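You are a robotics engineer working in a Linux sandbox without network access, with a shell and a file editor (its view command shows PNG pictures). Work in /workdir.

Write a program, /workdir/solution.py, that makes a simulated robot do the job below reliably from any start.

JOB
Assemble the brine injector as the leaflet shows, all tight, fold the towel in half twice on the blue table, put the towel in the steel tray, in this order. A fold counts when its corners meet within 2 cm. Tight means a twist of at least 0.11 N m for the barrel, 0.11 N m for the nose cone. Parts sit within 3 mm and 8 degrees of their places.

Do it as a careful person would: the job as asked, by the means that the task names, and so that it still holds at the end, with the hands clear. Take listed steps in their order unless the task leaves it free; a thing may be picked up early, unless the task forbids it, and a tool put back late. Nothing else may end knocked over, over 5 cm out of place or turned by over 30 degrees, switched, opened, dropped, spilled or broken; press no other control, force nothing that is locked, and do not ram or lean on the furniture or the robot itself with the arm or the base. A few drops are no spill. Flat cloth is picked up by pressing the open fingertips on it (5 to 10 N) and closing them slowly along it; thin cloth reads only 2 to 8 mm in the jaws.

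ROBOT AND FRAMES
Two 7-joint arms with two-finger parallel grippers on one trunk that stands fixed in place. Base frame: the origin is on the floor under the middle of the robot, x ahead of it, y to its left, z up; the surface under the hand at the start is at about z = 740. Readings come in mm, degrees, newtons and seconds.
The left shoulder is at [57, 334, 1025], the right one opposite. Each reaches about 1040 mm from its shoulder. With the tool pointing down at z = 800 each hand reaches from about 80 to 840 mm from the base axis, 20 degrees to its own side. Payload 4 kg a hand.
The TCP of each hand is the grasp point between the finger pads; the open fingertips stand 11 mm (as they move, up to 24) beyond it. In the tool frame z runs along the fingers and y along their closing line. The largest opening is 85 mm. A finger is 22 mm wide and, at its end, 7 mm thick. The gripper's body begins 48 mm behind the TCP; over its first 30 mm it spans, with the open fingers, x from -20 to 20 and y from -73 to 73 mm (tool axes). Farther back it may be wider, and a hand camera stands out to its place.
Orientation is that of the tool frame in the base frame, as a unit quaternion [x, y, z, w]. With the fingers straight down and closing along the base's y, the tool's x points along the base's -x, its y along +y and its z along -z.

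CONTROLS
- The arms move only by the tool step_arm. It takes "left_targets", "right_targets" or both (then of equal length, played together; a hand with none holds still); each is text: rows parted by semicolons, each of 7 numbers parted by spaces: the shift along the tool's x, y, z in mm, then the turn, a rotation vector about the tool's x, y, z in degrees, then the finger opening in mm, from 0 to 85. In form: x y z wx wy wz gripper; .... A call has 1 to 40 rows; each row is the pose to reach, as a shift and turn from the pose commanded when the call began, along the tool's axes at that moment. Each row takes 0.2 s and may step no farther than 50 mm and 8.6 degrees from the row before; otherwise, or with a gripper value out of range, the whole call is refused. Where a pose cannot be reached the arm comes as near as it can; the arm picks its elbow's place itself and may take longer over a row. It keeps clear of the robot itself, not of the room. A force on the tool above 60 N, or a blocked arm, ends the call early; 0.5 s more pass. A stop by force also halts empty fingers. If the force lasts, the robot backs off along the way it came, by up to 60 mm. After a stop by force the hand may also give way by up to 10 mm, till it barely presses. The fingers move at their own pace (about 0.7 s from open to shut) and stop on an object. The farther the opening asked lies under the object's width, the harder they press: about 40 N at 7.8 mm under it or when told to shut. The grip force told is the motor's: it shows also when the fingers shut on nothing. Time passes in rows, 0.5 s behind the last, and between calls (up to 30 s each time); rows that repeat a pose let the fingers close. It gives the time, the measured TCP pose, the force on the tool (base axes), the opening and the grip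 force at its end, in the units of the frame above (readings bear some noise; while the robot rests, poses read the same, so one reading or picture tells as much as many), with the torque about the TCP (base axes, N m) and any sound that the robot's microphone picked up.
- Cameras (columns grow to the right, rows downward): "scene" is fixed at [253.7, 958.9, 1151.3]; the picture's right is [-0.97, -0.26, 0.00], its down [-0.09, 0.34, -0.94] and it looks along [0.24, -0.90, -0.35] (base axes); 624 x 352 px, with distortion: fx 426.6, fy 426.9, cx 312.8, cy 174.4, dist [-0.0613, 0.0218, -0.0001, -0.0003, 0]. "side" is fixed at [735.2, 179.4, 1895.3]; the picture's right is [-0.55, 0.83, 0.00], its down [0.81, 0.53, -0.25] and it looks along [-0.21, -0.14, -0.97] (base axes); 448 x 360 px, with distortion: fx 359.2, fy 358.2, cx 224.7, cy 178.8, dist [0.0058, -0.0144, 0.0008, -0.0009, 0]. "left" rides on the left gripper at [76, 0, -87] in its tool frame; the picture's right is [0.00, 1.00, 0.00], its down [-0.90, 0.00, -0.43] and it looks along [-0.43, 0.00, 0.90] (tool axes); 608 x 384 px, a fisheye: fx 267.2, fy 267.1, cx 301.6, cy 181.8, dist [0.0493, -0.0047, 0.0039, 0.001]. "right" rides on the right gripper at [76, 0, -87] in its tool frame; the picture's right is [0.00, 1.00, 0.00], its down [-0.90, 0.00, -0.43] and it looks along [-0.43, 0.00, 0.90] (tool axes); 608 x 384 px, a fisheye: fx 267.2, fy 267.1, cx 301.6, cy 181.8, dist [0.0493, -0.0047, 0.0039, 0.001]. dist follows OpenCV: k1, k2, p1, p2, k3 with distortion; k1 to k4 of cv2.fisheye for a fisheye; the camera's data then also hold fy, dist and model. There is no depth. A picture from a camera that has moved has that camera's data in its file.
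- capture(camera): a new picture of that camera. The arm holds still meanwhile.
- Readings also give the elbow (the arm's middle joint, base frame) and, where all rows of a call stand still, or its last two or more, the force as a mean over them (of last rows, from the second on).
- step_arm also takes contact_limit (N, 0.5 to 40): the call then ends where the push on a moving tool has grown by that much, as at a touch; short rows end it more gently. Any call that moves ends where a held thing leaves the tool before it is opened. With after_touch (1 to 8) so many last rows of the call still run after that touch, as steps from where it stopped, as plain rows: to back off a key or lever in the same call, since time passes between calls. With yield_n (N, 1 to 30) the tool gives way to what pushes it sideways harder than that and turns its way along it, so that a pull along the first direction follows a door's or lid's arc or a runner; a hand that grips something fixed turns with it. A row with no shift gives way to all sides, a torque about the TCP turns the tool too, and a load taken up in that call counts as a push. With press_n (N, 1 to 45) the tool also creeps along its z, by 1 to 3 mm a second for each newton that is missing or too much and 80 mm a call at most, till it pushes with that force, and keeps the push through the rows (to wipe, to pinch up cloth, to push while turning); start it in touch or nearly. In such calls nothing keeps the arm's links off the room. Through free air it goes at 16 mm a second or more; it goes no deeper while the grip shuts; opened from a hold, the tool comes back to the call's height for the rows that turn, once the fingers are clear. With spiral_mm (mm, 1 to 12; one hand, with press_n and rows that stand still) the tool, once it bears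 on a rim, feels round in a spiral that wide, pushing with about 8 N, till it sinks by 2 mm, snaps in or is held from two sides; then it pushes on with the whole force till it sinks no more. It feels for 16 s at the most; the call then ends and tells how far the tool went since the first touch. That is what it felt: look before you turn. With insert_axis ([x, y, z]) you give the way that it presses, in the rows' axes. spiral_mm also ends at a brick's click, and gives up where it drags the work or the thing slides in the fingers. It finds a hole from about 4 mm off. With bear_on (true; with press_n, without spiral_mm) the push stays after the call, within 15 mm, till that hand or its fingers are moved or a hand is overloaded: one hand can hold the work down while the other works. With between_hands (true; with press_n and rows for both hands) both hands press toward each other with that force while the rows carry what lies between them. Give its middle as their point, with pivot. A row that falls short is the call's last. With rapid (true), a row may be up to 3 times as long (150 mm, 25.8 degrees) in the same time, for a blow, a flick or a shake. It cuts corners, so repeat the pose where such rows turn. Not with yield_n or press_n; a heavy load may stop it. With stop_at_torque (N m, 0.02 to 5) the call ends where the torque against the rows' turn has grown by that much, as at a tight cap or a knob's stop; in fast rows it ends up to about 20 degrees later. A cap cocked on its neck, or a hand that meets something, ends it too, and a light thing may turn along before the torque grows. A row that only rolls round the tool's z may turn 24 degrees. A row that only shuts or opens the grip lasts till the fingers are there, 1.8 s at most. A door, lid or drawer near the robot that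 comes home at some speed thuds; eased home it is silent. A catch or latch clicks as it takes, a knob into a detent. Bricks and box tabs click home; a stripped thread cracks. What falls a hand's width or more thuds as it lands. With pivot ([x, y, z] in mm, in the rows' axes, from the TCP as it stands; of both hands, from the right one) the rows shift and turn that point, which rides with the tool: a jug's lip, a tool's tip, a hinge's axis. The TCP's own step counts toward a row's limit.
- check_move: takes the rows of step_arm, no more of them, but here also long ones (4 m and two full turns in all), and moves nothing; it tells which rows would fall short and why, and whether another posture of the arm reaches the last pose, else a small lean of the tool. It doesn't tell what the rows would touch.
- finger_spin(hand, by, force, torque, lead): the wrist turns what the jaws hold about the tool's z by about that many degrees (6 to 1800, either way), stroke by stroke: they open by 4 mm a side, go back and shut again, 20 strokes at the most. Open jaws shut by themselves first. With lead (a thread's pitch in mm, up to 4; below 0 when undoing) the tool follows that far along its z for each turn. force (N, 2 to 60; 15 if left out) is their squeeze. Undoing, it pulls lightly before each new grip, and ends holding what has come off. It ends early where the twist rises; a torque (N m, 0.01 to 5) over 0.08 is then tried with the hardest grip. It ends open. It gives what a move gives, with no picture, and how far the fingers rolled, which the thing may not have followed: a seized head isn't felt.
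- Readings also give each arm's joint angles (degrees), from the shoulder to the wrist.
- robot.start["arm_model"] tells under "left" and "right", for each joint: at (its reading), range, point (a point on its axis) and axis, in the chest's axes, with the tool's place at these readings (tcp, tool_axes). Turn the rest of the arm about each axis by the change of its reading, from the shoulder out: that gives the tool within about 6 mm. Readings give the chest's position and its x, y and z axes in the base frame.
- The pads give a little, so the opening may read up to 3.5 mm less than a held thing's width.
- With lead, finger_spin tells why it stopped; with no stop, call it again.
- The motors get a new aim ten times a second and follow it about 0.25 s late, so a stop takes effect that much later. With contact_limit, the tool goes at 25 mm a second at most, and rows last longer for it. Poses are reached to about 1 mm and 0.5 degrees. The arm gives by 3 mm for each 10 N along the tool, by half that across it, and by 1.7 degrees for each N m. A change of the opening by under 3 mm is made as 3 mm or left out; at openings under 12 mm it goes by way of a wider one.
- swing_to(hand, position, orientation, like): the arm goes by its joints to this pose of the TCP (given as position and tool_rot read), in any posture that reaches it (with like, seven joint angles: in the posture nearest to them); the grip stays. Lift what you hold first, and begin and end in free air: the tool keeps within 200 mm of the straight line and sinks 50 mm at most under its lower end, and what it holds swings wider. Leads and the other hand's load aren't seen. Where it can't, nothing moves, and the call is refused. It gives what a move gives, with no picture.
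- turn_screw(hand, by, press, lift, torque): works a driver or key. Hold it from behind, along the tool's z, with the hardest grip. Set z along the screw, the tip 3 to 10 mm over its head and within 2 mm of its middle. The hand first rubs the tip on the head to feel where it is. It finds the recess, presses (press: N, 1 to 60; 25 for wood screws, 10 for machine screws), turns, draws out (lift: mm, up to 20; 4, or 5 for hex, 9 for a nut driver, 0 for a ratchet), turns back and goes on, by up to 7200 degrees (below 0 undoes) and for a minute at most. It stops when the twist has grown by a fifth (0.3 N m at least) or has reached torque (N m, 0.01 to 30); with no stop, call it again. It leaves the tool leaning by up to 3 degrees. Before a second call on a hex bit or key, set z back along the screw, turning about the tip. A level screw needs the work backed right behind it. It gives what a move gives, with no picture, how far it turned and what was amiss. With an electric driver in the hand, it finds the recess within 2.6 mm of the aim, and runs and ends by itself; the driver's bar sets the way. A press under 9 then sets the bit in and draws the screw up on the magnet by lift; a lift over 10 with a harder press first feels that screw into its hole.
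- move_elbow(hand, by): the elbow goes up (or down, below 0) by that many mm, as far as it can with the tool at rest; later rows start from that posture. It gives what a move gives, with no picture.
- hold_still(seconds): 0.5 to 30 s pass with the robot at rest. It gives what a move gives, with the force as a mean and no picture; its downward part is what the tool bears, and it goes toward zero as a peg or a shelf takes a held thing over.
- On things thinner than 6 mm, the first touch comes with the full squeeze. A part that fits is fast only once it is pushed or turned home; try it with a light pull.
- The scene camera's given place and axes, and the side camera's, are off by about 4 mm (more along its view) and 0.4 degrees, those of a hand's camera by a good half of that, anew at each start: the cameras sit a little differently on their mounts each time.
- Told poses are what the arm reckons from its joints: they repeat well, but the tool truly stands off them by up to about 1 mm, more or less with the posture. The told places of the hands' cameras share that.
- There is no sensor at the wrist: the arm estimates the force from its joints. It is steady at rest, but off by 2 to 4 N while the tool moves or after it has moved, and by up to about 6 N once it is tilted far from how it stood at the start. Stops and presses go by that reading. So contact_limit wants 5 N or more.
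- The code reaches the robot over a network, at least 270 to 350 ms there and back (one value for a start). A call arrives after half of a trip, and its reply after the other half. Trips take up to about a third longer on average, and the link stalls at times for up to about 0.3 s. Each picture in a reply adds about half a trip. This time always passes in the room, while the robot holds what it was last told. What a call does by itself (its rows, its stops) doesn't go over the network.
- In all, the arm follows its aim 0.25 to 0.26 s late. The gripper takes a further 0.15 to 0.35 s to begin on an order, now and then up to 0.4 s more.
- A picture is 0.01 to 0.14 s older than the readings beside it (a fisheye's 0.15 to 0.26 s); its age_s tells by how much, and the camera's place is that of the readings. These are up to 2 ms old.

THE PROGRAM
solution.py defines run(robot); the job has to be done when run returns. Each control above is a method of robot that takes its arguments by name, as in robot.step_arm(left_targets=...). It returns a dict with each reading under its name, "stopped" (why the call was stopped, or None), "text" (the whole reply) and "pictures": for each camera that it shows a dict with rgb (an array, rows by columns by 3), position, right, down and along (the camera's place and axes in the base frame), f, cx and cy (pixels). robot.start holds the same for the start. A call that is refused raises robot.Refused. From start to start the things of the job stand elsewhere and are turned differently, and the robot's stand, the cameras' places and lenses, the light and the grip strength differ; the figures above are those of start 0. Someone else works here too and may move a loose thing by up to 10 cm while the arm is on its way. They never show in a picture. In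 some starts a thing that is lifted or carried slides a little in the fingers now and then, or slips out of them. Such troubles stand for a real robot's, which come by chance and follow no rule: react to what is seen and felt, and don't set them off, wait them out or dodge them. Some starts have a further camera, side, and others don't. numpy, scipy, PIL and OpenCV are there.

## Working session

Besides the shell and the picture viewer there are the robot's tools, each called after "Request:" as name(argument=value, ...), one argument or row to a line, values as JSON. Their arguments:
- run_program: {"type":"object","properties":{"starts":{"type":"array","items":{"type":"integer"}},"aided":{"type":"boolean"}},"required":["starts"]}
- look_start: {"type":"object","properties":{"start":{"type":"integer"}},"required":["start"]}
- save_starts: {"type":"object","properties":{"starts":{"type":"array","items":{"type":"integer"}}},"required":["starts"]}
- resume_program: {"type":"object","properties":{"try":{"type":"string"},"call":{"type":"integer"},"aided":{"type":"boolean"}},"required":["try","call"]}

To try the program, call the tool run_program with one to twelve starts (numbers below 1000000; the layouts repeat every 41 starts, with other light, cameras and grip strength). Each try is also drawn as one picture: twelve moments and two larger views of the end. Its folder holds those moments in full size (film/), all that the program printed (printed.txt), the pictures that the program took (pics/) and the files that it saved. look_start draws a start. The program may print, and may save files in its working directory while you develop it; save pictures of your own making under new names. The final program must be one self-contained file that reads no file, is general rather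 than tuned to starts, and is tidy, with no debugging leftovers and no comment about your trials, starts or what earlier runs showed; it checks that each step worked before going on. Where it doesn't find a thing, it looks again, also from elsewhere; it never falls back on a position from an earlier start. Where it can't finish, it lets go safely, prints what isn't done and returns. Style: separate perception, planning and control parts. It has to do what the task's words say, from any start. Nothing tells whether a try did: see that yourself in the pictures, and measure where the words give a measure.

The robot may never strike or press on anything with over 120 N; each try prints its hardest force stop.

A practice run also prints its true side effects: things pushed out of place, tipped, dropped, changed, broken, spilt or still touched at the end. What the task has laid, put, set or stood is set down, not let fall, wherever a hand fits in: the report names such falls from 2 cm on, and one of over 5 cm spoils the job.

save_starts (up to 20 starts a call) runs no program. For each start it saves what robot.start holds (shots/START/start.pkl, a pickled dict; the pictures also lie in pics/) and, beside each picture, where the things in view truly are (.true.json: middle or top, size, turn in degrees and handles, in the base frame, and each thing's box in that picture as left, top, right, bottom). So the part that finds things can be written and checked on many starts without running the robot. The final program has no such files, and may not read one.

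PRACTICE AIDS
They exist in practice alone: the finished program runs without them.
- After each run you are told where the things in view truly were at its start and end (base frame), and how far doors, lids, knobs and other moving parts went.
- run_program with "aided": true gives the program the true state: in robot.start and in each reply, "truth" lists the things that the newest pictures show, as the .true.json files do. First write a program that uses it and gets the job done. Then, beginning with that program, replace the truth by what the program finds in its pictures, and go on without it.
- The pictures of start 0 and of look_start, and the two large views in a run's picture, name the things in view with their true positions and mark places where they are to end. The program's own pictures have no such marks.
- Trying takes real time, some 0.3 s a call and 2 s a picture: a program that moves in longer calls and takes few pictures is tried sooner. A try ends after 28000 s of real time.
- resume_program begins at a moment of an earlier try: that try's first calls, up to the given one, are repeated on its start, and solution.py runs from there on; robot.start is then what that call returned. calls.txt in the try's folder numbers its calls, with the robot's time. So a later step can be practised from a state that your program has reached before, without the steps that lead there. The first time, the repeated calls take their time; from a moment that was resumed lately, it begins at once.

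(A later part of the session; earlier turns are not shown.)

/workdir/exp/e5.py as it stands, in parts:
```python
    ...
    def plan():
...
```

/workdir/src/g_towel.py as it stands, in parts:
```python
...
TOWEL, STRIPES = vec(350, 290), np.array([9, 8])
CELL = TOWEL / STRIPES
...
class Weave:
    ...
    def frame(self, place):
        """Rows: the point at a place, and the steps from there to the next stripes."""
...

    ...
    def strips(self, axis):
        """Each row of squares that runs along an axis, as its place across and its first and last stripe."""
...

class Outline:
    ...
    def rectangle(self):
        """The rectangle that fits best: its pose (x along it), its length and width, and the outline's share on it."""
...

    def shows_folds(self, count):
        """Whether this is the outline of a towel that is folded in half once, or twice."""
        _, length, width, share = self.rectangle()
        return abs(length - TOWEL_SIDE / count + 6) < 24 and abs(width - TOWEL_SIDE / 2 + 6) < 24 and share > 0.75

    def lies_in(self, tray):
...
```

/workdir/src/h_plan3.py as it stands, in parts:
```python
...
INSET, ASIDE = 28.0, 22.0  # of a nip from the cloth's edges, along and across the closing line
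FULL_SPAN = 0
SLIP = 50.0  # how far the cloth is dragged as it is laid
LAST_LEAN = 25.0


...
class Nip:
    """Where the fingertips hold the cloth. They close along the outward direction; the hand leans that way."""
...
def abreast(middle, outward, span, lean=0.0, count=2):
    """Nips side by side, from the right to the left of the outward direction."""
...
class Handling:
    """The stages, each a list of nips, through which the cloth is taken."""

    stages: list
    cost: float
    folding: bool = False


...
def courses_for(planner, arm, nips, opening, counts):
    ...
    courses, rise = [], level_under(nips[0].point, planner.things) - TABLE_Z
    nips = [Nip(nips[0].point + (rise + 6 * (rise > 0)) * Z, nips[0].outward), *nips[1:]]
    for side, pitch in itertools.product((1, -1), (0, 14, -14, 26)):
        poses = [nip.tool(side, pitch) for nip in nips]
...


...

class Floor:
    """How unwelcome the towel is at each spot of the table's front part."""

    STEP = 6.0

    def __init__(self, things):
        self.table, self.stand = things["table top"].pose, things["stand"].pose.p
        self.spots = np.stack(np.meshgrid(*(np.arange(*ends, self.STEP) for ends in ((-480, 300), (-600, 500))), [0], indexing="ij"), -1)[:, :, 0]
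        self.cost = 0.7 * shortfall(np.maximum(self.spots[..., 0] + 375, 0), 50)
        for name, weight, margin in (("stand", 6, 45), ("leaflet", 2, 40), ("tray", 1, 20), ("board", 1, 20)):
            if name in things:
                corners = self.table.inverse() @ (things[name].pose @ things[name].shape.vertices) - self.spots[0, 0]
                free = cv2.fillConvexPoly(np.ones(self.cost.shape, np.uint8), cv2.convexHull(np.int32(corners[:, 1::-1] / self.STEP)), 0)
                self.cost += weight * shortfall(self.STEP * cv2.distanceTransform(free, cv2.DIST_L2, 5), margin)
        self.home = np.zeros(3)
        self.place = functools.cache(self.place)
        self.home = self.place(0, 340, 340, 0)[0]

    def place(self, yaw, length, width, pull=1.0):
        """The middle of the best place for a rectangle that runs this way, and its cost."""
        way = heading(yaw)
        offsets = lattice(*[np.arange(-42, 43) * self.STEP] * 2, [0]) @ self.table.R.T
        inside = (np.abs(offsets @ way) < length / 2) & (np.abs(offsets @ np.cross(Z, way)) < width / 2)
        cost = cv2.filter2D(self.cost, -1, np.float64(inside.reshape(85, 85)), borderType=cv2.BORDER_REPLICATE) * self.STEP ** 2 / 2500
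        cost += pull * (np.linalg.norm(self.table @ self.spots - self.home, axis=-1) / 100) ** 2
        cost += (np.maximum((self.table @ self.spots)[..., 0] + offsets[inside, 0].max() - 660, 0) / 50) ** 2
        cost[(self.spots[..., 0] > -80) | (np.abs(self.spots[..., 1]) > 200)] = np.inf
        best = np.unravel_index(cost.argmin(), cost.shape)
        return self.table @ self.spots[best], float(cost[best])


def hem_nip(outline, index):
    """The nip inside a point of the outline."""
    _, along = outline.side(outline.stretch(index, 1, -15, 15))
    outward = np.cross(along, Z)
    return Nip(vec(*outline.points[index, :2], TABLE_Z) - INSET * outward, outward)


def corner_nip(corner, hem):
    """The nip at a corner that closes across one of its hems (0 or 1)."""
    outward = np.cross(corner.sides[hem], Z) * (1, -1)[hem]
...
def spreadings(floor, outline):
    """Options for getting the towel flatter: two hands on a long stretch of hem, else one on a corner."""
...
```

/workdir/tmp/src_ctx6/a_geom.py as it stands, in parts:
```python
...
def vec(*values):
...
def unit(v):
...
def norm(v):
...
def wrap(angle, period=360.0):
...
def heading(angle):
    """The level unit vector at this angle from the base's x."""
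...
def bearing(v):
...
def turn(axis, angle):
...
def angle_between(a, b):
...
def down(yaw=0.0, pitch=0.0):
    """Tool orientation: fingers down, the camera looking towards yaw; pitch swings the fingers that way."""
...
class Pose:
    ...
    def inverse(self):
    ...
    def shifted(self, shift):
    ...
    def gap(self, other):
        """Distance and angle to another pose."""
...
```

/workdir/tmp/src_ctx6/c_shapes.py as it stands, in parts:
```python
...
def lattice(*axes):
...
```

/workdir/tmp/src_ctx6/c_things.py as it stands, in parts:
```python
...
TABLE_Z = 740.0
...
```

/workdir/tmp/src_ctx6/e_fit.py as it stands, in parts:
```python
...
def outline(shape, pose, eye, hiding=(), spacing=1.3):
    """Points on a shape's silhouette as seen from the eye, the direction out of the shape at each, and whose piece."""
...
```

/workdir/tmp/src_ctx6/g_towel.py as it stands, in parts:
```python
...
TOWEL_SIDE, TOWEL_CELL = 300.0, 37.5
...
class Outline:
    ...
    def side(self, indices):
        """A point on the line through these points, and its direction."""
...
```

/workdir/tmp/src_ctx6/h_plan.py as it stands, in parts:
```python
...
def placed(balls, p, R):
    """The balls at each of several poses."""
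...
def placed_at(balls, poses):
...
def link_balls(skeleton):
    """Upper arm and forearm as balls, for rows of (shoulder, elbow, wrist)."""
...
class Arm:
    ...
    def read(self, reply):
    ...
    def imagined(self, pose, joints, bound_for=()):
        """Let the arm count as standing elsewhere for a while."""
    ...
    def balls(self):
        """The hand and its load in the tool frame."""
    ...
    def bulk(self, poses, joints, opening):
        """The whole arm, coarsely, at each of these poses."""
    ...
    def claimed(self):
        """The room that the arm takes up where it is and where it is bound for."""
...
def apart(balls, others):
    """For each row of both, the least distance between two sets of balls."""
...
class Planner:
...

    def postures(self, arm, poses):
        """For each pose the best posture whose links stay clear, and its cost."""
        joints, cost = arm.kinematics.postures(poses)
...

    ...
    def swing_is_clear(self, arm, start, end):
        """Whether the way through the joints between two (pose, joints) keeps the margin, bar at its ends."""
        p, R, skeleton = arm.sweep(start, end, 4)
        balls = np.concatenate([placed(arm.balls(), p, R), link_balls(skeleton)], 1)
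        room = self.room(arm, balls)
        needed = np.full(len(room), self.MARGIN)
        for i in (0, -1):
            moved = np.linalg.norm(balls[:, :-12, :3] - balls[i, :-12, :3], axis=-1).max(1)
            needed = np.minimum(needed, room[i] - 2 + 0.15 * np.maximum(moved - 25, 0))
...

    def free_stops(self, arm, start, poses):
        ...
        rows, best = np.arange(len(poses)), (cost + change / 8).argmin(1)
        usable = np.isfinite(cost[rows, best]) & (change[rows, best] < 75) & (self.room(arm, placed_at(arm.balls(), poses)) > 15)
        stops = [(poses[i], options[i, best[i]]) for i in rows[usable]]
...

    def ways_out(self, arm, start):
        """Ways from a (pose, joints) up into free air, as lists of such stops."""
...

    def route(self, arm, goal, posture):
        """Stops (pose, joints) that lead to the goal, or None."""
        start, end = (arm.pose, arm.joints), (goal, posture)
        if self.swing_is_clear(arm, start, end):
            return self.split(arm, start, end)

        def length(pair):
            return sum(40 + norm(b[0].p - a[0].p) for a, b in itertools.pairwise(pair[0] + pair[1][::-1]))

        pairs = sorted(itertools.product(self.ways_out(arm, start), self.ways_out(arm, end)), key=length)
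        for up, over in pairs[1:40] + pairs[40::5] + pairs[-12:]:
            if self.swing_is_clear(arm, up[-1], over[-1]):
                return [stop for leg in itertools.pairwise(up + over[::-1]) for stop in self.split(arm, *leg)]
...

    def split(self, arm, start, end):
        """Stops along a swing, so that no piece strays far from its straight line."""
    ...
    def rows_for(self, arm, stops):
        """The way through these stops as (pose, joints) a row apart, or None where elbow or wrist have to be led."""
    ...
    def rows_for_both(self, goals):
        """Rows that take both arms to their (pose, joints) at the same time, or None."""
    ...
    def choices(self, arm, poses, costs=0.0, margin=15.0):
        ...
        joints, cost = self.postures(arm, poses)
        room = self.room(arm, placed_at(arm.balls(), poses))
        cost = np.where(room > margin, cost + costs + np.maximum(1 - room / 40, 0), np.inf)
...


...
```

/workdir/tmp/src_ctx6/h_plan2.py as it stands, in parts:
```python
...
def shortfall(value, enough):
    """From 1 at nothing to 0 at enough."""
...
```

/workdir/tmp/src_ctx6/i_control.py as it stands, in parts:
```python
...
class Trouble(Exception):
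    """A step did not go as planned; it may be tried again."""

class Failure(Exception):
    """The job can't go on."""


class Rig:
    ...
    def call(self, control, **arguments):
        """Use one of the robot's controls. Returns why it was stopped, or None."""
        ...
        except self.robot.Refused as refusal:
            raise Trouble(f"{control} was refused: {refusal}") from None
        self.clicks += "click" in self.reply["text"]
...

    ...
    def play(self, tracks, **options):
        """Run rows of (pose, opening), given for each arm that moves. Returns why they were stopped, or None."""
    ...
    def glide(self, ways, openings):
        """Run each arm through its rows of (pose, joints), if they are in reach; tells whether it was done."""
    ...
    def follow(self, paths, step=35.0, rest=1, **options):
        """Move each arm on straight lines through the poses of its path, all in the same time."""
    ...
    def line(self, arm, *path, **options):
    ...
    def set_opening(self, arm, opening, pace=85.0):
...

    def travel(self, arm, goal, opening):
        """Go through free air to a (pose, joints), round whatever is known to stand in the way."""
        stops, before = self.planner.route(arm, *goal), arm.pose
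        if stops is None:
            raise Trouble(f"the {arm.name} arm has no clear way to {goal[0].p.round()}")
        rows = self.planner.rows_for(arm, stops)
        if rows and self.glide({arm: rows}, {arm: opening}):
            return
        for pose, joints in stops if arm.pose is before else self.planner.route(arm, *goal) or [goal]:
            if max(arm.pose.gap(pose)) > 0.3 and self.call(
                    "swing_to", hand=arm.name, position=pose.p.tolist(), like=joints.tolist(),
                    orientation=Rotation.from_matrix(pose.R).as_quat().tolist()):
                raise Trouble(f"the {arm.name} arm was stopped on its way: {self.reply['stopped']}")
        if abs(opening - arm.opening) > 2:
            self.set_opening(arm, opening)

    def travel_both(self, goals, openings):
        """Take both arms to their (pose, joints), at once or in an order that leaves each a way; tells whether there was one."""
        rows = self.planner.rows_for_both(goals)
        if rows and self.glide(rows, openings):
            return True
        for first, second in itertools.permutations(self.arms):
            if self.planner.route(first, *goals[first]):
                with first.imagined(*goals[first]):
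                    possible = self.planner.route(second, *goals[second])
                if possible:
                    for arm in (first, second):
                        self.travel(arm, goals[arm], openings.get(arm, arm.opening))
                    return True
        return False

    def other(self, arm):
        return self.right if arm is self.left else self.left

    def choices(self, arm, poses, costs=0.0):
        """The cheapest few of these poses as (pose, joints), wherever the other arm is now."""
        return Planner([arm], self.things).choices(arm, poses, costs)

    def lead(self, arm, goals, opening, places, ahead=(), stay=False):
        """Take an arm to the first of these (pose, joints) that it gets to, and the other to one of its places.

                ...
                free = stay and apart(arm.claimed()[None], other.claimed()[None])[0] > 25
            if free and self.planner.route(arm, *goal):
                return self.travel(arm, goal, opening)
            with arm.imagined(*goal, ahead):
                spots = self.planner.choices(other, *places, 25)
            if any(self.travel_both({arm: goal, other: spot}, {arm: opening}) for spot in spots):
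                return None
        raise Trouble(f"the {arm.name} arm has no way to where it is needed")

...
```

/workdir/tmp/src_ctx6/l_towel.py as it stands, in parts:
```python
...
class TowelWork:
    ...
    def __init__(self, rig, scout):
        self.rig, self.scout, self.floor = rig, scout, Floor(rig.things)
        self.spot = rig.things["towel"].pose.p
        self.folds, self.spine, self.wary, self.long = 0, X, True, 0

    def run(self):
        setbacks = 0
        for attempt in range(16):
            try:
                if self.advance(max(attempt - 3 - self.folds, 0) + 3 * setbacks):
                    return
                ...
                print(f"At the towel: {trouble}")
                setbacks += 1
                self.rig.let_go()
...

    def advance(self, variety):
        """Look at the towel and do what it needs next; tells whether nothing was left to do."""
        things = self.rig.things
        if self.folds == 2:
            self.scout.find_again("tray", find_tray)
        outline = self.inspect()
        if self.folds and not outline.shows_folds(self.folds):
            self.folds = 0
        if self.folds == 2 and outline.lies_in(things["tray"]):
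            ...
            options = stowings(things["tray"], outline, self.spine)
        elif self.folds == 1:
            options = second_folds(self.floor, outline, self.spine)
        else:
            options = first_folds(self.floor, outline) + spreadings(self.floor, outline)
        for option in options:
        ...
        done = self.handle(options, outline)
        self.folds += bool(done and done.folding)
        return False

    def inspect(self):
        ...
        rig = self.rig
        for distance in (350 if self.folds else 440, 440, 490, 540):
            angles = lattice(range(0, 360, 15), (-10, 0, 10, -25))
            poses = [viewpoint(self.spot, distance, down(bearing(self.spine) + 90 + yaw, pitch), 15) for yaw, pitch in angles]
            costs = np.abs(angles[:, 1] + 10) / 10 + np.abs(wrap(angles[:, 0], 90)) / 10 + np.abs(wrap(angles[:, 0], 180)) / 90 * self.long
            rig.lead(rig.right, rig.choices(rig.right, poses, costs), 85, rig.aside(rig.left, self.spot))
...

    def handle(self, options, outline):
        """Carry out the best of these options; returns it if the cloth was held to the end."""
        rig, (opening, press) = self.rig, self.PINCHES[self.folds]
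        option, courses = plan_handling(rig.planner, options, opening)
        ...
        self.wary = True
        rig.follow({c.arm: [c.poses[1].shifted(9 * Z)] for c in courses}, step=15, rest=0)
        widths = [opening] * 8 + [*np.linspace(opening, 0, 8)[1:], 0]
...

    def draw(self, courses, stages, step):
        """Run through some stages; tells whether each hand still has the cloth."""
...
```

View /workdir/tmp/a.png

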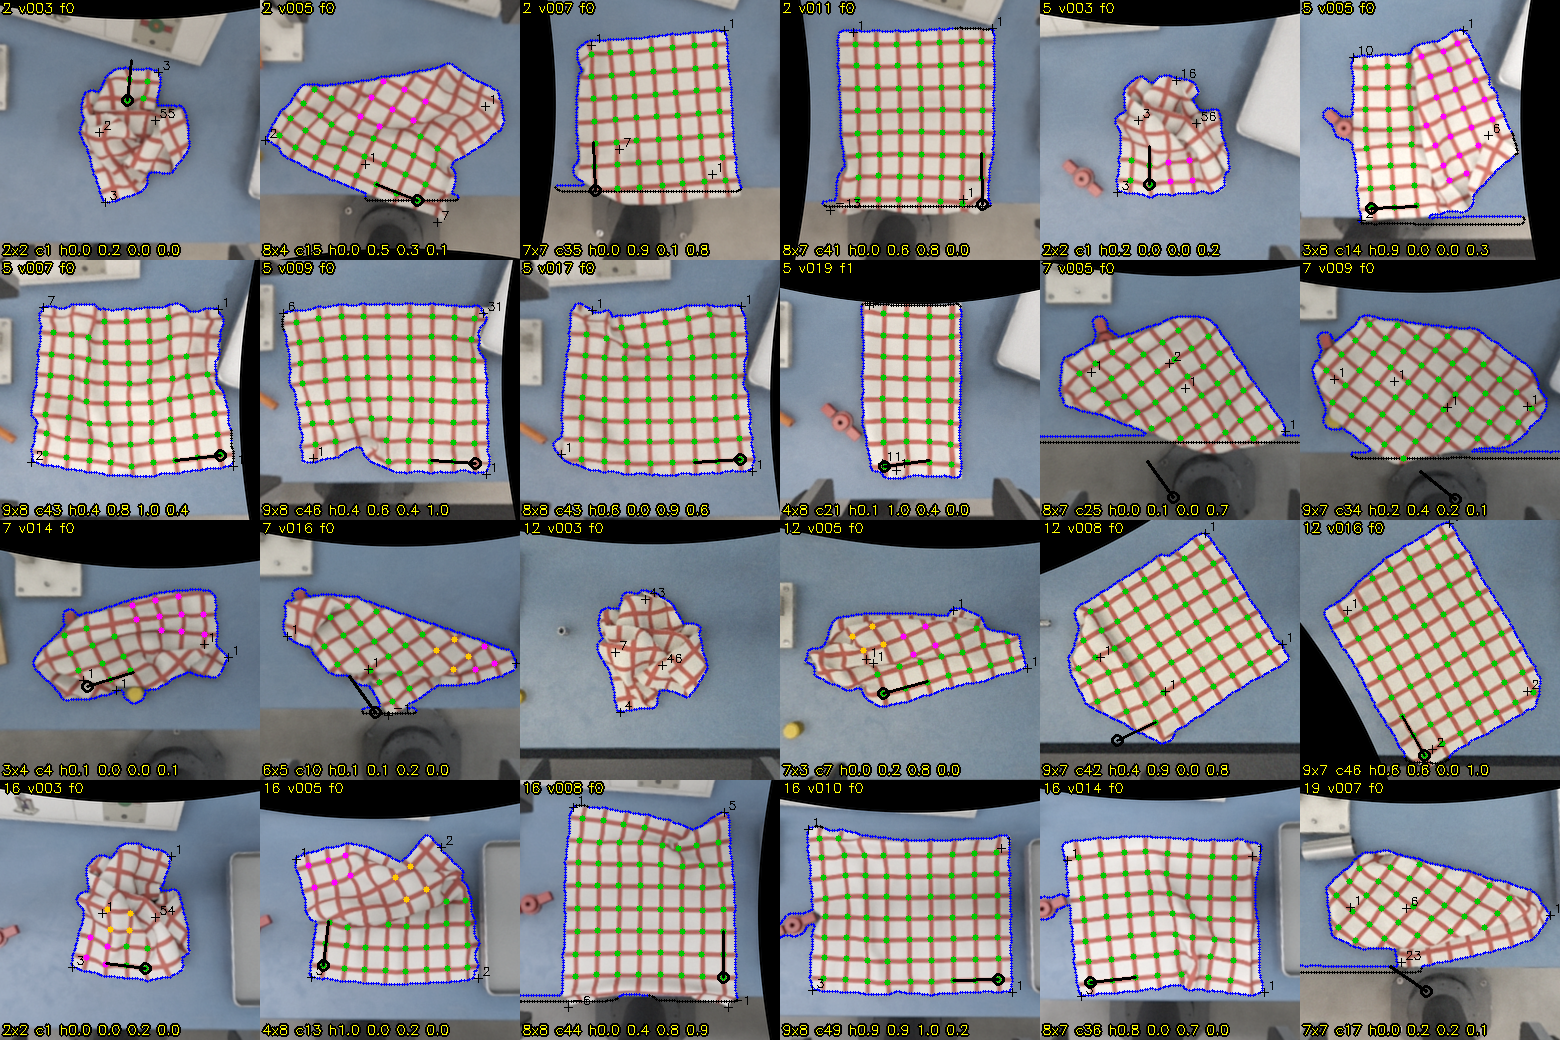

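```bash
cd /workdir && python - <<'E'
s=open('src/h_plan3.py').read()
s=s.replace('''FULL_SPAN = 0
SLIP = 50.0  # how far the cloth is dragged as it is laid
LAST_LEAN = 25.0
''','''HAIRPIN = 20.0  # of cloth that goes up between the fingers
LAST_LEAN, LAST_HEIGHT, UNFLIPPED = 0.0, 10.0, 8.0
''')
s=s.replace('''    cost: float
    folding: bool = False
''','''    cost: float
    folded: tuple = ()  # if it makes a fold: the length of the spine, and the depth from there to the open edge
''')
s=s.replace("nips = [Nip(nips[0].point + (rise + 6 * (rise > 0)) * Z, nips[0].outward), *nips[1:]]","nips = [dataclasses.replace(nips[0], point=nips[0].point + (rise + 6 * (rise > 0)) * Z), *nips[1:]]")
s=s[:s.index('class Floor:')]+'''class Floor:
    """How unwelcome the towel is at each spot of the table's front part."""

    STEP = 6.0

    def __init__(self, things):
        self.table, self.stand = things["table top"].pose, things["stand"].pose.p
        self.spots = np.stack(np.meshgrid(*(np.arange(*ends, self.STEP) for ends in ((-540, 300), (-600, 500))), [0], indexing="ij"), -1)[:, :, 0]
        self.brink, self.crowd = 2 * shortfall(np.maximum(self.spots[..., 0] + 365, 0), 45), 0.0
        for name, weight, margin in (("stand", 6, 45), ("leaflet", 1.5, 30), ("tray", 1, 20), ("board", 1, 20)):
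            corners = self.table.inverse() @ (things[name].pose @ things[name].shape.vertices) - self.spots[0, 0]
            free = cv2.fillConvexPoly(np.ones(self.brink.shape, np.uint8), cv2.convexHull(np.int32(corners[:, 1::-1] / self.STEP)), 0)
            self.crowd += weight * shortfall(self.STEP * np.float64(cv2.distanceTransform(free, cv2.DIST_L2, 5)), margin)
        self.home = np.zeros(3)
        self.place = functools.cache(self.place)
        self.home = self.place(0, 300, 360, 0, 0)[0]

    def place(self, yaw, length, width, slip, pull=1.0):
        """The middle of the best place for a rectangle that is drawn this way, the last of it along the table, and its cost."""
        offsets = lattice(*[np.arange(-60, 61) * self.STEP] * 2, [0]) @ self.table.R.T
        along, across = offsets @ heading(yaw), np.abs(offsets @ heading(yaw + 90)) < width / 2
        lying, swept = across & (np.abs(along) < length / 2), across & (np.abs(along + slip / 2) < (length + slip) / 2)
        cost = sum(cv2.filter2D(layer, -1, np.float64(weights.reshape(121, 121)), borderType=cv2.BORDER_REPLICATE)
                   for layer, weights in ((self.crowd, swept), (self.brink, 0.9 * lying + 0.1 * swept))) * self.STEP ** 2 / 2500
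        spots = self.table @ self.spots
        cost += pull * (np.linalg.norm(spots - self.home, axis=-1) / 100) ** 2
        cost += (np.maximum(spots[..., 0] + offsets[swept, 0].max() - 680, 0) / 50) ** 2
        cost += (np.maximum(220 - spots[..., 0] - offsets[swept, 0].min(), 0) / 30) ** 2
        cost[(self.spots[..., 0] > -80) | (np.abs(self.spots[..., 1]) > 200)] = np.inf
        best = np.unravel_index(cost.argmin(), cost.shape)
        return spots[best], float(cost[best])


def hang_and_draw(nips, span, drop, way, end, slip, lean=0.0, clearance=35.0):
    """The stages of lifting the cloth by these nips till it hangs free (by drop), then drawing it out this way to the end."""
    outward = nips[0].outward if len(nips) == 1 else unit(np.cross(nips[1].point - nips[0].point, Z))
    middle, top = np.mean([nip.point for nip in nips], axis=0), end - (drop + slip) * way + drop * Z
    early = min(max(drop - 190, 0) / 220, 0.5)
    hanging = middle + early * (top - middle) * [1, 1, 0] + ((1 - early / 4) * drop + clearance) * Z
    stages = [(hanging, turn(Z, early * wrap(bearing(way) - bearing(outward))) @ outward, 0), (top + clearance * Z, way, lean),
              (top + 12 * Z, way, lean), (end + LAST_HEIGHT * Z, way, LAST_LEAN)]
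    return [nips, [Nip(nip.point + 40 * Z, nip.outward) for nip in nips],
            *(abreast(point, direction, span, leaning, len(nips)) for point, direction, leaning in stages)]


def layings(floor, nips, span, drop, width, cost=0.0, folded=()):
    """Options for laying the cloth out anew on the table, with the outward side of the nips ahead."""
    options, length = [], 20 * round(drop / 20) + 40
    for way, share in itertools.product(map(heading, range(0, 360, 30)), (0.3, 0.15)):
        middle, crowding = floor.place(bearing(way), length, width, share * length)
        for lean in (0, 30, 55)[:1 + (drop > 200) + (drop > 300)]:
            stages = hang_and_draw(nips, span, drop, way, middle + way * (drop / 2 - 8), share * length, lean, 20 if drop > 380 else 35)
            track = np.array([[nip.point for nip in stage] for stage in stages])
            track = np.linspace(track[:-1], track[1:], 5)
            swing = angle_between(sum(nip.outward for nip in nips), way)
            nearness = shortfall(np.linalg.norm((track - floor.stand)[..., :2], axis=-1).min() - 60, 80)
            askew = abs(way[0] * way[1]) * (8 if len(nips) > 1 and drop > 200 else 2)
            options.append(Handling(stages, cost + crowding + askew + (swing + lean) / 60 + 10 * nearness + 0.45 / share - 1.5, folded))
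    return options


def turned_round(nips):
    return [Nip(nip.point, -nip.outward) for nip in nips[::-1]]


def nips_on(weave, axis, across, ends):
    """Nips at the two ends of a line along an axis of the weave; their outward side is that of the higher places."""
    frames = [weave.frame(np.roll((along, across), axis)) for along in ends]
    nips = [Nip(vec(*frame[0, :2], TABLE_Z), unit(frame[2 - axis])) for frame in frames]
    return nips if np.cross(nips[1].point - nips[0].point, Z) @ nips[0].outward > 0 else nips[::-1]


def stretchings(floor, outline):
    """Options for lifting the towel by a long line of its weave, a hem at best. It is turned over as it is laid."""
    lines = []
    for weave, axis, end in itertools.product(outline.weaves, (0, 1), (0, 1)):
        size = TOWEL if len(weave.cells) > 20 else np.roll(vec(*TOWEL[::-1]), axis)
        for across, first, last in weave.strips(axis):
            inside, missing = abs(across - end * weave.last[1 - axis]), STRIPES[axis] - 1 - (last - first)
            hem = min(weave.hems[1 - axis, end] * STRIPES[axis] / (last - first), 1) if inside < 1 else 0
            nips = nips_on(weave, axis, across + (end - 0.5) / 2, (first + 0.08, last - 0.08))
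            drop = math.hypot(size[1 - axis] - (inside + 0.25) * CELL.min() - HAIRPIN, ASIDE + missing * CELL[axis])
            if last - first > 2 and inside <= weave.last[1 - axis] / 2:
                lines.append((15 + 1.6 * missing + 7 * (1 - hem) + inside / 2, nips if end else turned_round(nips),
                              0.99 * (last - first - 0.16) * size[axis] / STRIPES[axis], min(drop, 400), TOWEL[axis] + 20))
    return [option for cost, nips, *rest in sorted(lines, key=lambda line: line[0])[:5]
            for option in layings(floor, turned_round(nips), *rest, cost) + layings(floor, nips, *rest, cost + UNFLIPPED)]


def shakings_out(floor, outline):
    """Options for lifting the towel by one point near its edge, which opens a heap."""
    middle, options = outline.points.mean(0), []
    for way in map(heading, range(0, 360, 45)):
        tip = outline.points[((outline.points - middle) @ way * outline.free).argmax()]
        nip = Nip(vec(*tip[:2], TABLE_Z) - 40 * unit(tip - middle), unit(middle - tip))
        options += layings(floor, [nip], 0, 405, 250, 42 - norm(tip - middle) / 25)
    return options


def halvings(floor, nips, spine, depth, cost):
    """Options for folding the cloth along the line through two nips, by lifting it there and laying it down doubled."""
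    return [option for pair in (nips, turned_round(nips))
            for option in layings(floor, pair, 0.995 * (spine - 2 * ASIDE), depth - HAIRPIN, spine + 20, cost, (spine, depth))]


def first_folds(floor, outline):
    """The middle line is found by counting stripes. One may be tucked away, if it is plain at which edge."""
    options = []
    for weave, axis in itertools.product(outline.weaves[:1], (0, 1)):
        hidden, hems = STRIPES - 1 - weave.last, weave.hems[1 - axis]
        across = (STRIPES[1 - axis] - 1) / 2 - hidden[1 - axis] * hems.argmax()
        ends = ASIDE / CELL[axis] - 0.5, weave.last[axis] + 0.5 - ASIDE / CELL[axis]
        seen = all(np.abs(weave.cells - np.roll((along, across), axis)).max(1).min() < 0.6 for along in ends)
        if seen and hidden[axis] == 0 and 0 <= hidden[1 - axis] <= (np.ptp(hems) > 0.35):
            cost = 0.6 * (np.prod(STRIPES - 1) - len(weave.cells)) + 10 * (2 - weave.hems[axis].sum()) - 2 * axis
            options += halvings(floor, nips_on(weave, axis, across, ends), TOWEL[axis], TOWEL[1 - axis] / 2, cost)
    return options


def edge_nips(outline, direction, span=0.0):
    """Nips at that edge of the folded towel which faces this way, and how far the cloth would hang from them."""
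    pose, *sizes, _ = outline.rectangle()
    outward, size = max(((sign * pose.R[:, i], size) for i, size in enumerate(sizes) for sign in (1, -1)),
                        key=lambda side: side[0] @ direction)
    return abreast(pose.p + (size / 2 - INSET) * outward, outward, span, 0, 1 + (span > 0)), size - INSET - 15


def second_folds(floor, outline, spine):
    """Options for the second fold; the last resort is to lay the towel elsewhere by the spine of its first."""
    pose, length, width, _ = outline.rectangle()
    nips, drop = edge_nips(outline, spine, length - 2 * ASIDE)
    return (halvings(floor, abreast(pose.p, pose.R[:, 0], width - 2 * ASIDE), width, length / 2, 0)
            + layings(floor, nips, length - 2 * ASIDE, drop, length + 20, 25))


def stowings(tray, outline, spine):
    """Options for drawing the folded towel into the tray by the spine of its last fold."""
    nips, drop = edge_nips(outline, spine)
    ways = [(sign * tray.pose.R[:, i], reach, 3.0 * i) for i, reach in enumerate((58, 52)) for sign in (1, -1)]
    return [Handling(hang_and_draw(nips, 0, drop, way, tray.pose.p + reach * way + 5 * Z, 30, 0, 55),
                     cost + angle_between(nips[0].outward, way) / 60) for way, reach, cost in ways]
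'''
open('src/h_plan3.py','w').write(s)

s=open('src/g_towel.py').read()
s=s.replace('''    def shows_folds(self, count):
        """Whether this is the outline of a towel that is folded in half once, or twice."""
        _, length, width, share = self.rectangle()
        return abs(length - TOWEL_SIDE / count + 6) < 24 and abs(width - TOWEL_SIDE / 2 + 6) < 24 and share > 0.75
''','''    def shows_fold(self, spine, depth):
        """Whether this is the outline of a towel that is neatly folded to these sizes."""
        _, length, width, share = self.rectangle()
        return np.abs(np.sort((spine, depth - 10)) - (width, length)).max() < 20 and share > 0.75
''')
open('src/g_towel.py','w').write(s)

s=open('src/l_towel.py').read()
s=s.replace("self.folds, self.spine, self.wary, self.long = 0, X, True, 0","self.folds, self.spine, self.wary, self.setbacks = [], X, True, 0")
s=s.replace('''        setbacks = 0
        for attempt in range(16):
            try:
                if self.advance(max(attempt - 3 - self.folds, 0) + 3 * setbacks):''','''        for attempt in range(24):
            try:
                if self.advance(min(max(attempt - 3 - len(self.folds), 0) + 3 * self.setbacks, 10)):''').replace("                setbacks += 1","                self.setbacks += 1")
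s=s.replace("if self.folds == 2","if len(self.folds) == 2").replace("elif self.folds == 1","elif self.folds")
s=s.replace('''not outline.shows_folds(self.folds):
            self.folds = 0''','''not outline.shows_fold(*self.folds[-1]):
            self.folds = []''')
s=s.replace("first_folds(self.floor, outline) + spreadings(self.floor, outline)","[option for plan in (first_folds, stretchings, shakings_out) for option in plan(self.floor, outline)]")
s=s.replace('''        self.folds += bool(done and done.folding)
''','''        if done and done.folded:
            self.folds.append(done.folded)
''')
s=s.replace("(350 if self.folds else 440, 440, 490, 540)","(380 if self.folds else 460, 460, 500, 540)")
s=s.replace("down(bearing(self.spine) + 90 + yaw, pitch), 15)","down(bearing(self.long) + 90 + yaw, pitch), 15)").replace("np.abs(wrap(angles[:, 0], 180)) / 90 * self.long","np.abs(wrap(angles[:, 0], 180)) / 30")
s=s.replace("self.spot = rig.things[\"towel\"].pose.p\n","self.spot, self.long = rig.things[\"towel\"].pose.p, Y\n",1)
s=s.replace("self.PINCHES[self.folds]","self.PINCHES[len(self.folds)]")
a=s.index("        rig.follow({c.arm: [c.poses[1].shifted(9 * Z)]"); b=s.index("    def draw(")
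s=s[:a]+'''        self.pinch(courses, opening, press)
        held = self.draw(courses, slice(2, 3), 12) and self.draw(courses, slice(3, 5), 25) and self.draw(courses, slice(5, -1), 18)
        if held:
            self.spine, drop = stages[-1][0].outward, stages[-2][0].point[2] - TABLE_Z
            self.spot = vec(*np.mean([nip.point for nip in stages[-1]], axis=0)[:2], TABLE_Z) - (drop / 2 - 15) * self.spine
            self.long = self.spine if drop > norm(stages[-1][0].point - stages[-1][-1].point) + 20 else np.cross(Z, self.spine)
        else:
            rig.follow({arm: [arm.pose.shifted((TABLE_Z + 45 - arm.pose.p[2]) * Z)] for arm in arms}, step=20, contact_limit=8)
        rig.play({arm: [(arm.pose, width) for width in (16, 32)] for arm in arms})
        rig.follow({arm: [arm.pose @ Pose(-55 * Z)] for arm in arms}, step=12)
        self.setbacks = 0 if held else self.setbacks + 1
        return option if held else None

    def pinch(self, courses, opening, press):
        self.rig.follow({c.arm: [c.poses[1].shifted(9 * Z)] for c in courses}, step=15, rest=0)
        widths = [opening] * 8 + [*np.linspace(opening, 0, 8)[1:], 0]
        self.rig.play({c.arm: [(c.poses[1].shifted(9 * Z), width) for width in widths] for c in courses}, press_n=press)

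'''+s[b:]
open('src/l_towel.py','w').write(s)

# ---- travel: retries on refusal, keep clear of the arms' own bases
s=open('src/i_control.py').read()
s=s.replace('''class Failure(Exception):''','''class Blocked(Trouble):
    """A move was not begun, for want of a way."""


class Failure(Exception):''')
s=s.replace('raise Trouble(f"{control} was refused: {refusal}") from None','raise Blocked(f"{control} was refused: {refusal}") from None')
a=s.index("    def travel(self"); b=s.index("    def other(self")
s=s[:a]+'''    def travel(self, arm, goal, opening):
        """Go through free air to a (pose, joints), round whatever is known to stand in the way; tells whether it was done."""
        for skipped in (0, 0, 1, 3):
            stops, before = self.planner.route(arm, *goal, skipped), arm.pose
            if stops is None:
                return False
            rows = self.planner.rows_for(arm, stops)
            if rows and self.glide({arm: rows}, {arm: opening}):
                return True
            if arm.pose is before and self.swing(arm, stops):
                if abs(opening - arm.opening) > 2:
                    self.set_opening(arm, opening)
                return True
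        return False

    def swing(self, arm, stops):
        """Go by the joints through these stops; tells whether the robot took them all."""
        for pose, joints in stops:
            try:
                if max(arm.pose.gap(pose)) > 0.3 and self.call(
                        "swing_to", hand=arm.name, position=pose.p.tolist(), like=joints.tolist(),
                        orientation=Rotation.from_matrix(pose.R).as_quat().tolist()):
                    raise Trouble(f"the {arm.name} arm was stopped on its way: {self.reply['stopped']}")
            except Blocked:
                return False
        return True

    def travel_both(self, goals, openings):
        """Take both arms to their (pose, joints), at once or in an order that leaves each a way; tells whether it was done."""
        rows = self.planner.rows_for_both(goals)
        if rows and self.glide(rows, openings):
            return True

        def leeway(arm):
            return apart(arm.bulk(*zip(goals[arm]), 85), self.other(arm).claimed()[None])[0]

        for first, second in itertools.permutations(sorted(self.arms, key=leeway, reverse=True)):
            with first.imagined(*goals[first]):
                possible = self.planner.route(second, *goals[second])
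            if possible and all(self.travel(arm, goals[arm], openings.get(arm, arm.opening)) for arm in (first, second)):
                return True
        return False

'''+s[b:]
s=s.replace('''            if free and self.planner.route(arm, *goal):
                return self.travel(arm, goal, opening)
''','''            if free and self.travel(arm, goal, opening):
                return
''').replace('''for spot in spots):
                return None
        raise Trouble(f"the {arm.name} arm has no way''','''for spot in spots):
                return
        raise Blocked(f"the {arm.name} arm has no way''')
open('src/i_control.py','w').write(s)

s=open('src/h_plan.py').read()
s=s.replace('''    def route(self, arm, goal, posture):
        """Stops (pose, joints) that lead to the goal, or None."""
        start, end = (arm.pose, arm.joints), (goal, posture)
        if self.swing_is_clear(arm, start, end):
            return self.split(arm, start, end)

        def length(pair):
            return sum(40 + norm(b[0].p - a[0].p) for a, b in itertools.pairwise(pair[0] + pair[1][::-1]))

        pairs = sorted(itertools.product(self.ways_out(arm, start), self.ways_out(arm, end)), key=length)
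        for up, over in pairs[1:40] + pairs[40::5] + pairs[-12:]:
''','''    def route(self, arm, goal, posture, detour=0):
        """Stops (pose, joints) that lead to the goal, or None. With a detour they pass that many times 100 mm higher."""
        start, end = (arm.pose, arm.joints), (goal, posture)
        if not detour and self.swing_is_clear(arm, start, end):
            return self.split(arm, start, end)

        def length(pair):
            lowest = min(way[-1][0].p[2] for way in pair) - min(arm.pose.p[2], goal.p[2])
            return (sum(40 + norm(b[0].p - a[0].p) for a, b in itertools.pairwise(pair[0] + pair[1][::-1]))
                    + 10 * max(100 * detour - lowest, 0) * (detour > 0))

        pairs = sorted(itertools.product(self.ways_out(arm, start), self.ways_out(arm, end)), key=length)
        for up, over in pairs[:40] + pairs[40::5] + pairs[-12:]:
''')
s=s.replace('''    def postures(self, arm, poses):
        """For each pose the best''','''    def hand_room(self, arm, balls):
        """The same for the hand, which also has to keep off the columns that bear the arms."""
        column = lattice(*arm.kinematics.shoulder[:2, None] * [[1], [1]] * [[1, 1], [1, -1]], (820, 920, 1020, 1120), [80])
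        return np.minimum(self.room(arm, balls), apart(balls[:, ::9], column[None]))

    def postures(self, arm, poses):
        """For each pose the best''').replace("column = lattice(*arm.kinematics.shoulder[:2, None] * [[1], [1]] * [[1, 1], [1, -1]], (820, 920, 1020, 1120), [80])","x, y, _ = arm.kinematics.shoulder\n        column = lattice([x], (y, -y), (820, 920, 1020, 1120), [80])")
s=s.replace('''        balls = np.concatenate([placed(arm.balls(), p, R), link_balls(skeleton)], 1)
        room = self.room(arm, balls)
''','''        balls = placed(arm.balls(), p, R)
        room = np.minimum(self.hand_room(arm, balls), self.room(arm, link_balls(skeleton)))
''').replace("np.linalg.norm(balls[:, :-12, :3] - balls[i, :-12, :3], axis=-1)","np.linalg.norm(balls[..., :3] - balls[i, :, :3], axis=-1)")
s=s.replace("(self.room(arm, placed_at(arm.balls(), poses)) > 15)","(self.hand_room(arm, placed_at(arm.balls(), poses)) > 15)").replace("room = self.room(arm, placed_at(arm.balls(), poses))","room = self.hand_room(arm, placed_at(arm.balls(), poses))")
open('src/h_plan.py','w').write(s)
s=open('src/i_control.py').read()
s=s.replace("for skipped in (0, 0, 1, 3):\n            stops, before = self.planner.route(arm, *goal, skipped), arm.pose","for detour in (0, 0, 1, 2.5):\n            stops, before = self.planner.route(arm, *goal, detour), arm.pose")
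open('src/i_control.py','w').write(s)
E
grep -n "rig.travel(\|self.travel(" src/*.py; cat tmp/fk3.py; cat tools/fake.py | head -50
```

```text
src/i_control.py:161:            if possible and all(self.travel(arm, goals[arm], openings.get(arm, arm.opening)) for arm in (first, second)):
src/i_control.py:180:            if free and self.travel(arm, goal, opening):
exec(open('/workdir/tmp/fk2.py').read().split('def opening_scene')[0])
def pickle_dump(*a): pass
pickle = type('P', (), {'dump': staticmethod(pickle_dump)})
def find_furniture(views):
    T = TRUTH; t = np.array(T['blue table']['top']); b = T['drying board']
    l = T.get('leaflet', {'yaw': -90, 'centre': t + [150, 80, 0]}); R = turn(Z, wrap(l['yaw'] + 90, 180))
    th = {'table top': Body(TABLE_TOP, Pose(t)), 'stand': Body(STAND, Pose(t + [-50, 245, 0]), colour='white'), 'board': Body(BOARD, on_table(*b['centre'][:2], b['yaw'] + 90)),
          'tray': Body(TRAY, on_table(*T['tray'].get('top', T['tray'].get('centre'))[:2], T['tray']['yaw'])), 'leaflet': Body(LEAFLET, Pose(vec(*l['centre'][:2], 740) - R @ vec(96, 0, 0), R @ LEAFLET_LEAN))}
    CLOTH.update(pose=on_table(*T['towel']['centre'][:2], 37 * SEED), size=(220, 220), cut=(-10, -120)[SEED % 2]); CLOTH['tray'] = th['tray']
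    return {n: (b, 1) for n, b in th.items()}
def find_tray(views): return CLOTH['tray'], 1
def camera_mount(*a): return Pose(np.zeros(3))
def refine(body, *a, **k): return body, 1
def find_towel(*a): return heap_round(np.array(TRUTH['towel']['centre']) + 95 * Lathe.CIRCLE, 55)
def search(part, *a): return true_body(part.name), 0.9
def recognise(part, views, spot, things, reach): return things[part.name], 0.9
class Evidence:
    def __init__(self, view, part, things): self.part = part
def match(*a): return 0.9
class StandViews:
    known = []
    def __init__(self, views, things, bearer, hiding=()): self.things = things
    def mouth(self, part): return self.things['stand'].pose @ vec(part.place, 0, part.entry)
    def held(self, part, pose, tool): return part.at(pose), 0.9
    def seated(self, part, pose): return part.at(pose), 0.9
_take, _bring, _release, _press = Assembly.take, Assembly.bring, Assembly.release, Assembly.press_home
def take(self, step): self.rig.robot.robot.grip = step.pick.hold.width; self.part = step.part; return _take(self, step)
def release(self, arm, access): _release(self, arm, access); self.rig.robot.robot.grip = 2.5
def bring(self, pose, step, limit=6):
    low = TABLE_Z + self.part.seat + 1 - pose.p[2]
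    _bring(self, pose.shifted(max(low, 0) * Z), step, limit); return low > 0
def press_home(self, part, clicks): self.rig.clicks += 1
Assembly.take, Assembly.bring, Assembly.release, Assembly.press_home = take, bring, release, press_home
"""Kinematic stand-in for the robot: catches coding errors before a real try."""
import sys,pickle,json,glob,os,copy,time
import numpy as np
from scipy.spatial.transform import Rotation
sys.path.insert(0,'/workdir/tools')
from truth import truth
class Refused(Exception): pass
class Fake:
    Refused=Refused; grip=2.5; spins=0
    def __init__(self,s,G):
        self.G=G; self.start=pickle.load(open(f'/workdir/shots/{s}/start.pkl','rb')); self.start['truth']=list(truth(s).values())
        self.r={k:v for k,v in self.start.items() if k not in('pictures','truth')}; self.r['stopped']=None; self.r['text']=''
        self.K={n:G['Kinematics'](self.start,n) for n in('left','right')}
    def pose(self,n): return self.G['Pose'](self.r[n+'_position'],Rotation.from_quat(self.r[n+'_tool_rot']).as_matrix())
    def swing_to(self,hand,position,orientation,like):
        self.r=dict(self.r); self.r['t']+=1.3+np.abs(np.array(like)-self.r[hand+'_joint angles']).max()/20
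        self.r[hand+'_position']=position; self.r[hand+'_tool_rot']=orientation; self.r[hand+'_joint angles']=like; return self.r
    def step_arm(self,**kw):
        self.r=dict(self.r)
        for n in('left','right'):
            if n+'_targets' in kw:
                rows=np.array([[float(x) for x in r.split()] for r in kw[n+'_targets'].split(';')]); assert len(rows)<=40
                Ps=[self.G['Pose'](np.zeros(3))]+[self.G['Pose'](r[:3],self.G['from_rotvec'](r[3:6])) for r in rows]
                g=np.max([a.gap(b) for a,b in zip(Ps,Ps[1:])],axis=0)
                if g[0]>50 or g[1]>8.6: print('FAKE: row too long',g); raise Refused('row')
                for r_ in Ps[1:-1]:
                    q,c=self.K[n].postures([self.pose(n)@r_]); c=c[0]+np.abs(q[0]-self.r[n+'_joint angles']).max(-1)/3
                    if np.isfinite(c.min()): self.r[n+'_joint angles']=q[0,c.argmin()].tolist()
                P=self.pose(n)@self.G['Pose'](rows[-1,:3],self.G['from_rotvec'](rows[-1,3:6]))
                self.r[n+'_position']=P.p.tolist(); self.r[n+'_tool_rot']=Rotation.from_matrix(P.R).as_quat().tolist(); self.r[n+'_gripper_width']=max(rows[-1,6],self.grip if n=='left' else 2.5)
                q,c=self.K[n].postures([P]); c=c[0]+np.abs(q[0]-self.r[n+'_joint angles']).max(-1)/3
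                if np.isinf(c.min()): print('FAKE: out of reach',n,P.p)
                else: self.r[n+'_joint angles']=q[0,c.argmin()].tolist()
        self.r['t']+=1.0+0.2*len(rows); return self.r
    def check_move(self,**kw): return {'text':'every row is in reach','stopped':None}
    def hold_still(self,**kw): return self.r
    def finger_spin(self,**kw):
        self.spins+=1; r=dict(self.r); r['t']+=65 if self.spins%2 else 5; self.r=dict(r); r.update({'stopped':'twist','text':'fingers rolled: %d'%(690 if self.spins%2 else 2)}); return r
    def capture(self,camera):
        pic=dict(self.start['pictures'][camera]); G=self.G
        if camera in('left','right'):
            C=self.pose(camera)@G['CAMERA']; pic.update(position=C.p,right=C.R[:,0],down=C.R[:,1],along=C.R[:,2])
            if 'render' in G: pic['rgb']=G['render'](pic,self)
        return {'pictures':{camera:pic},'stopped':None,'text':''}
if __name__=='__main__':
    d='/workdir/tmp/fake/'+sys.argv[1]; os.makedirs(d,exist_ok=True); os.chdir(d)
    for s in sys.argv[1:]:
        for f in glob.glob('*.pkl'): os.remove(f)
        G={}; exec(compile(open('/workdir/solution.py').read(),'solution.py','exec'),G); t=time.time()
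        F=Fake(int(s),G); G['SEED']=int(s); G['run'](F); print(s,'sim %.0f cpu %.1f'%(F.r['t'],time.time()-t),'swings',open('log.txt').read().count('swing_to'),[l.strip() for l in open('log.txt') if l.startswith('PRINT') or ('Error' in l or 'Failure' in l or 'Trouble' in l) and 'raise' not in l],flush=True)
```

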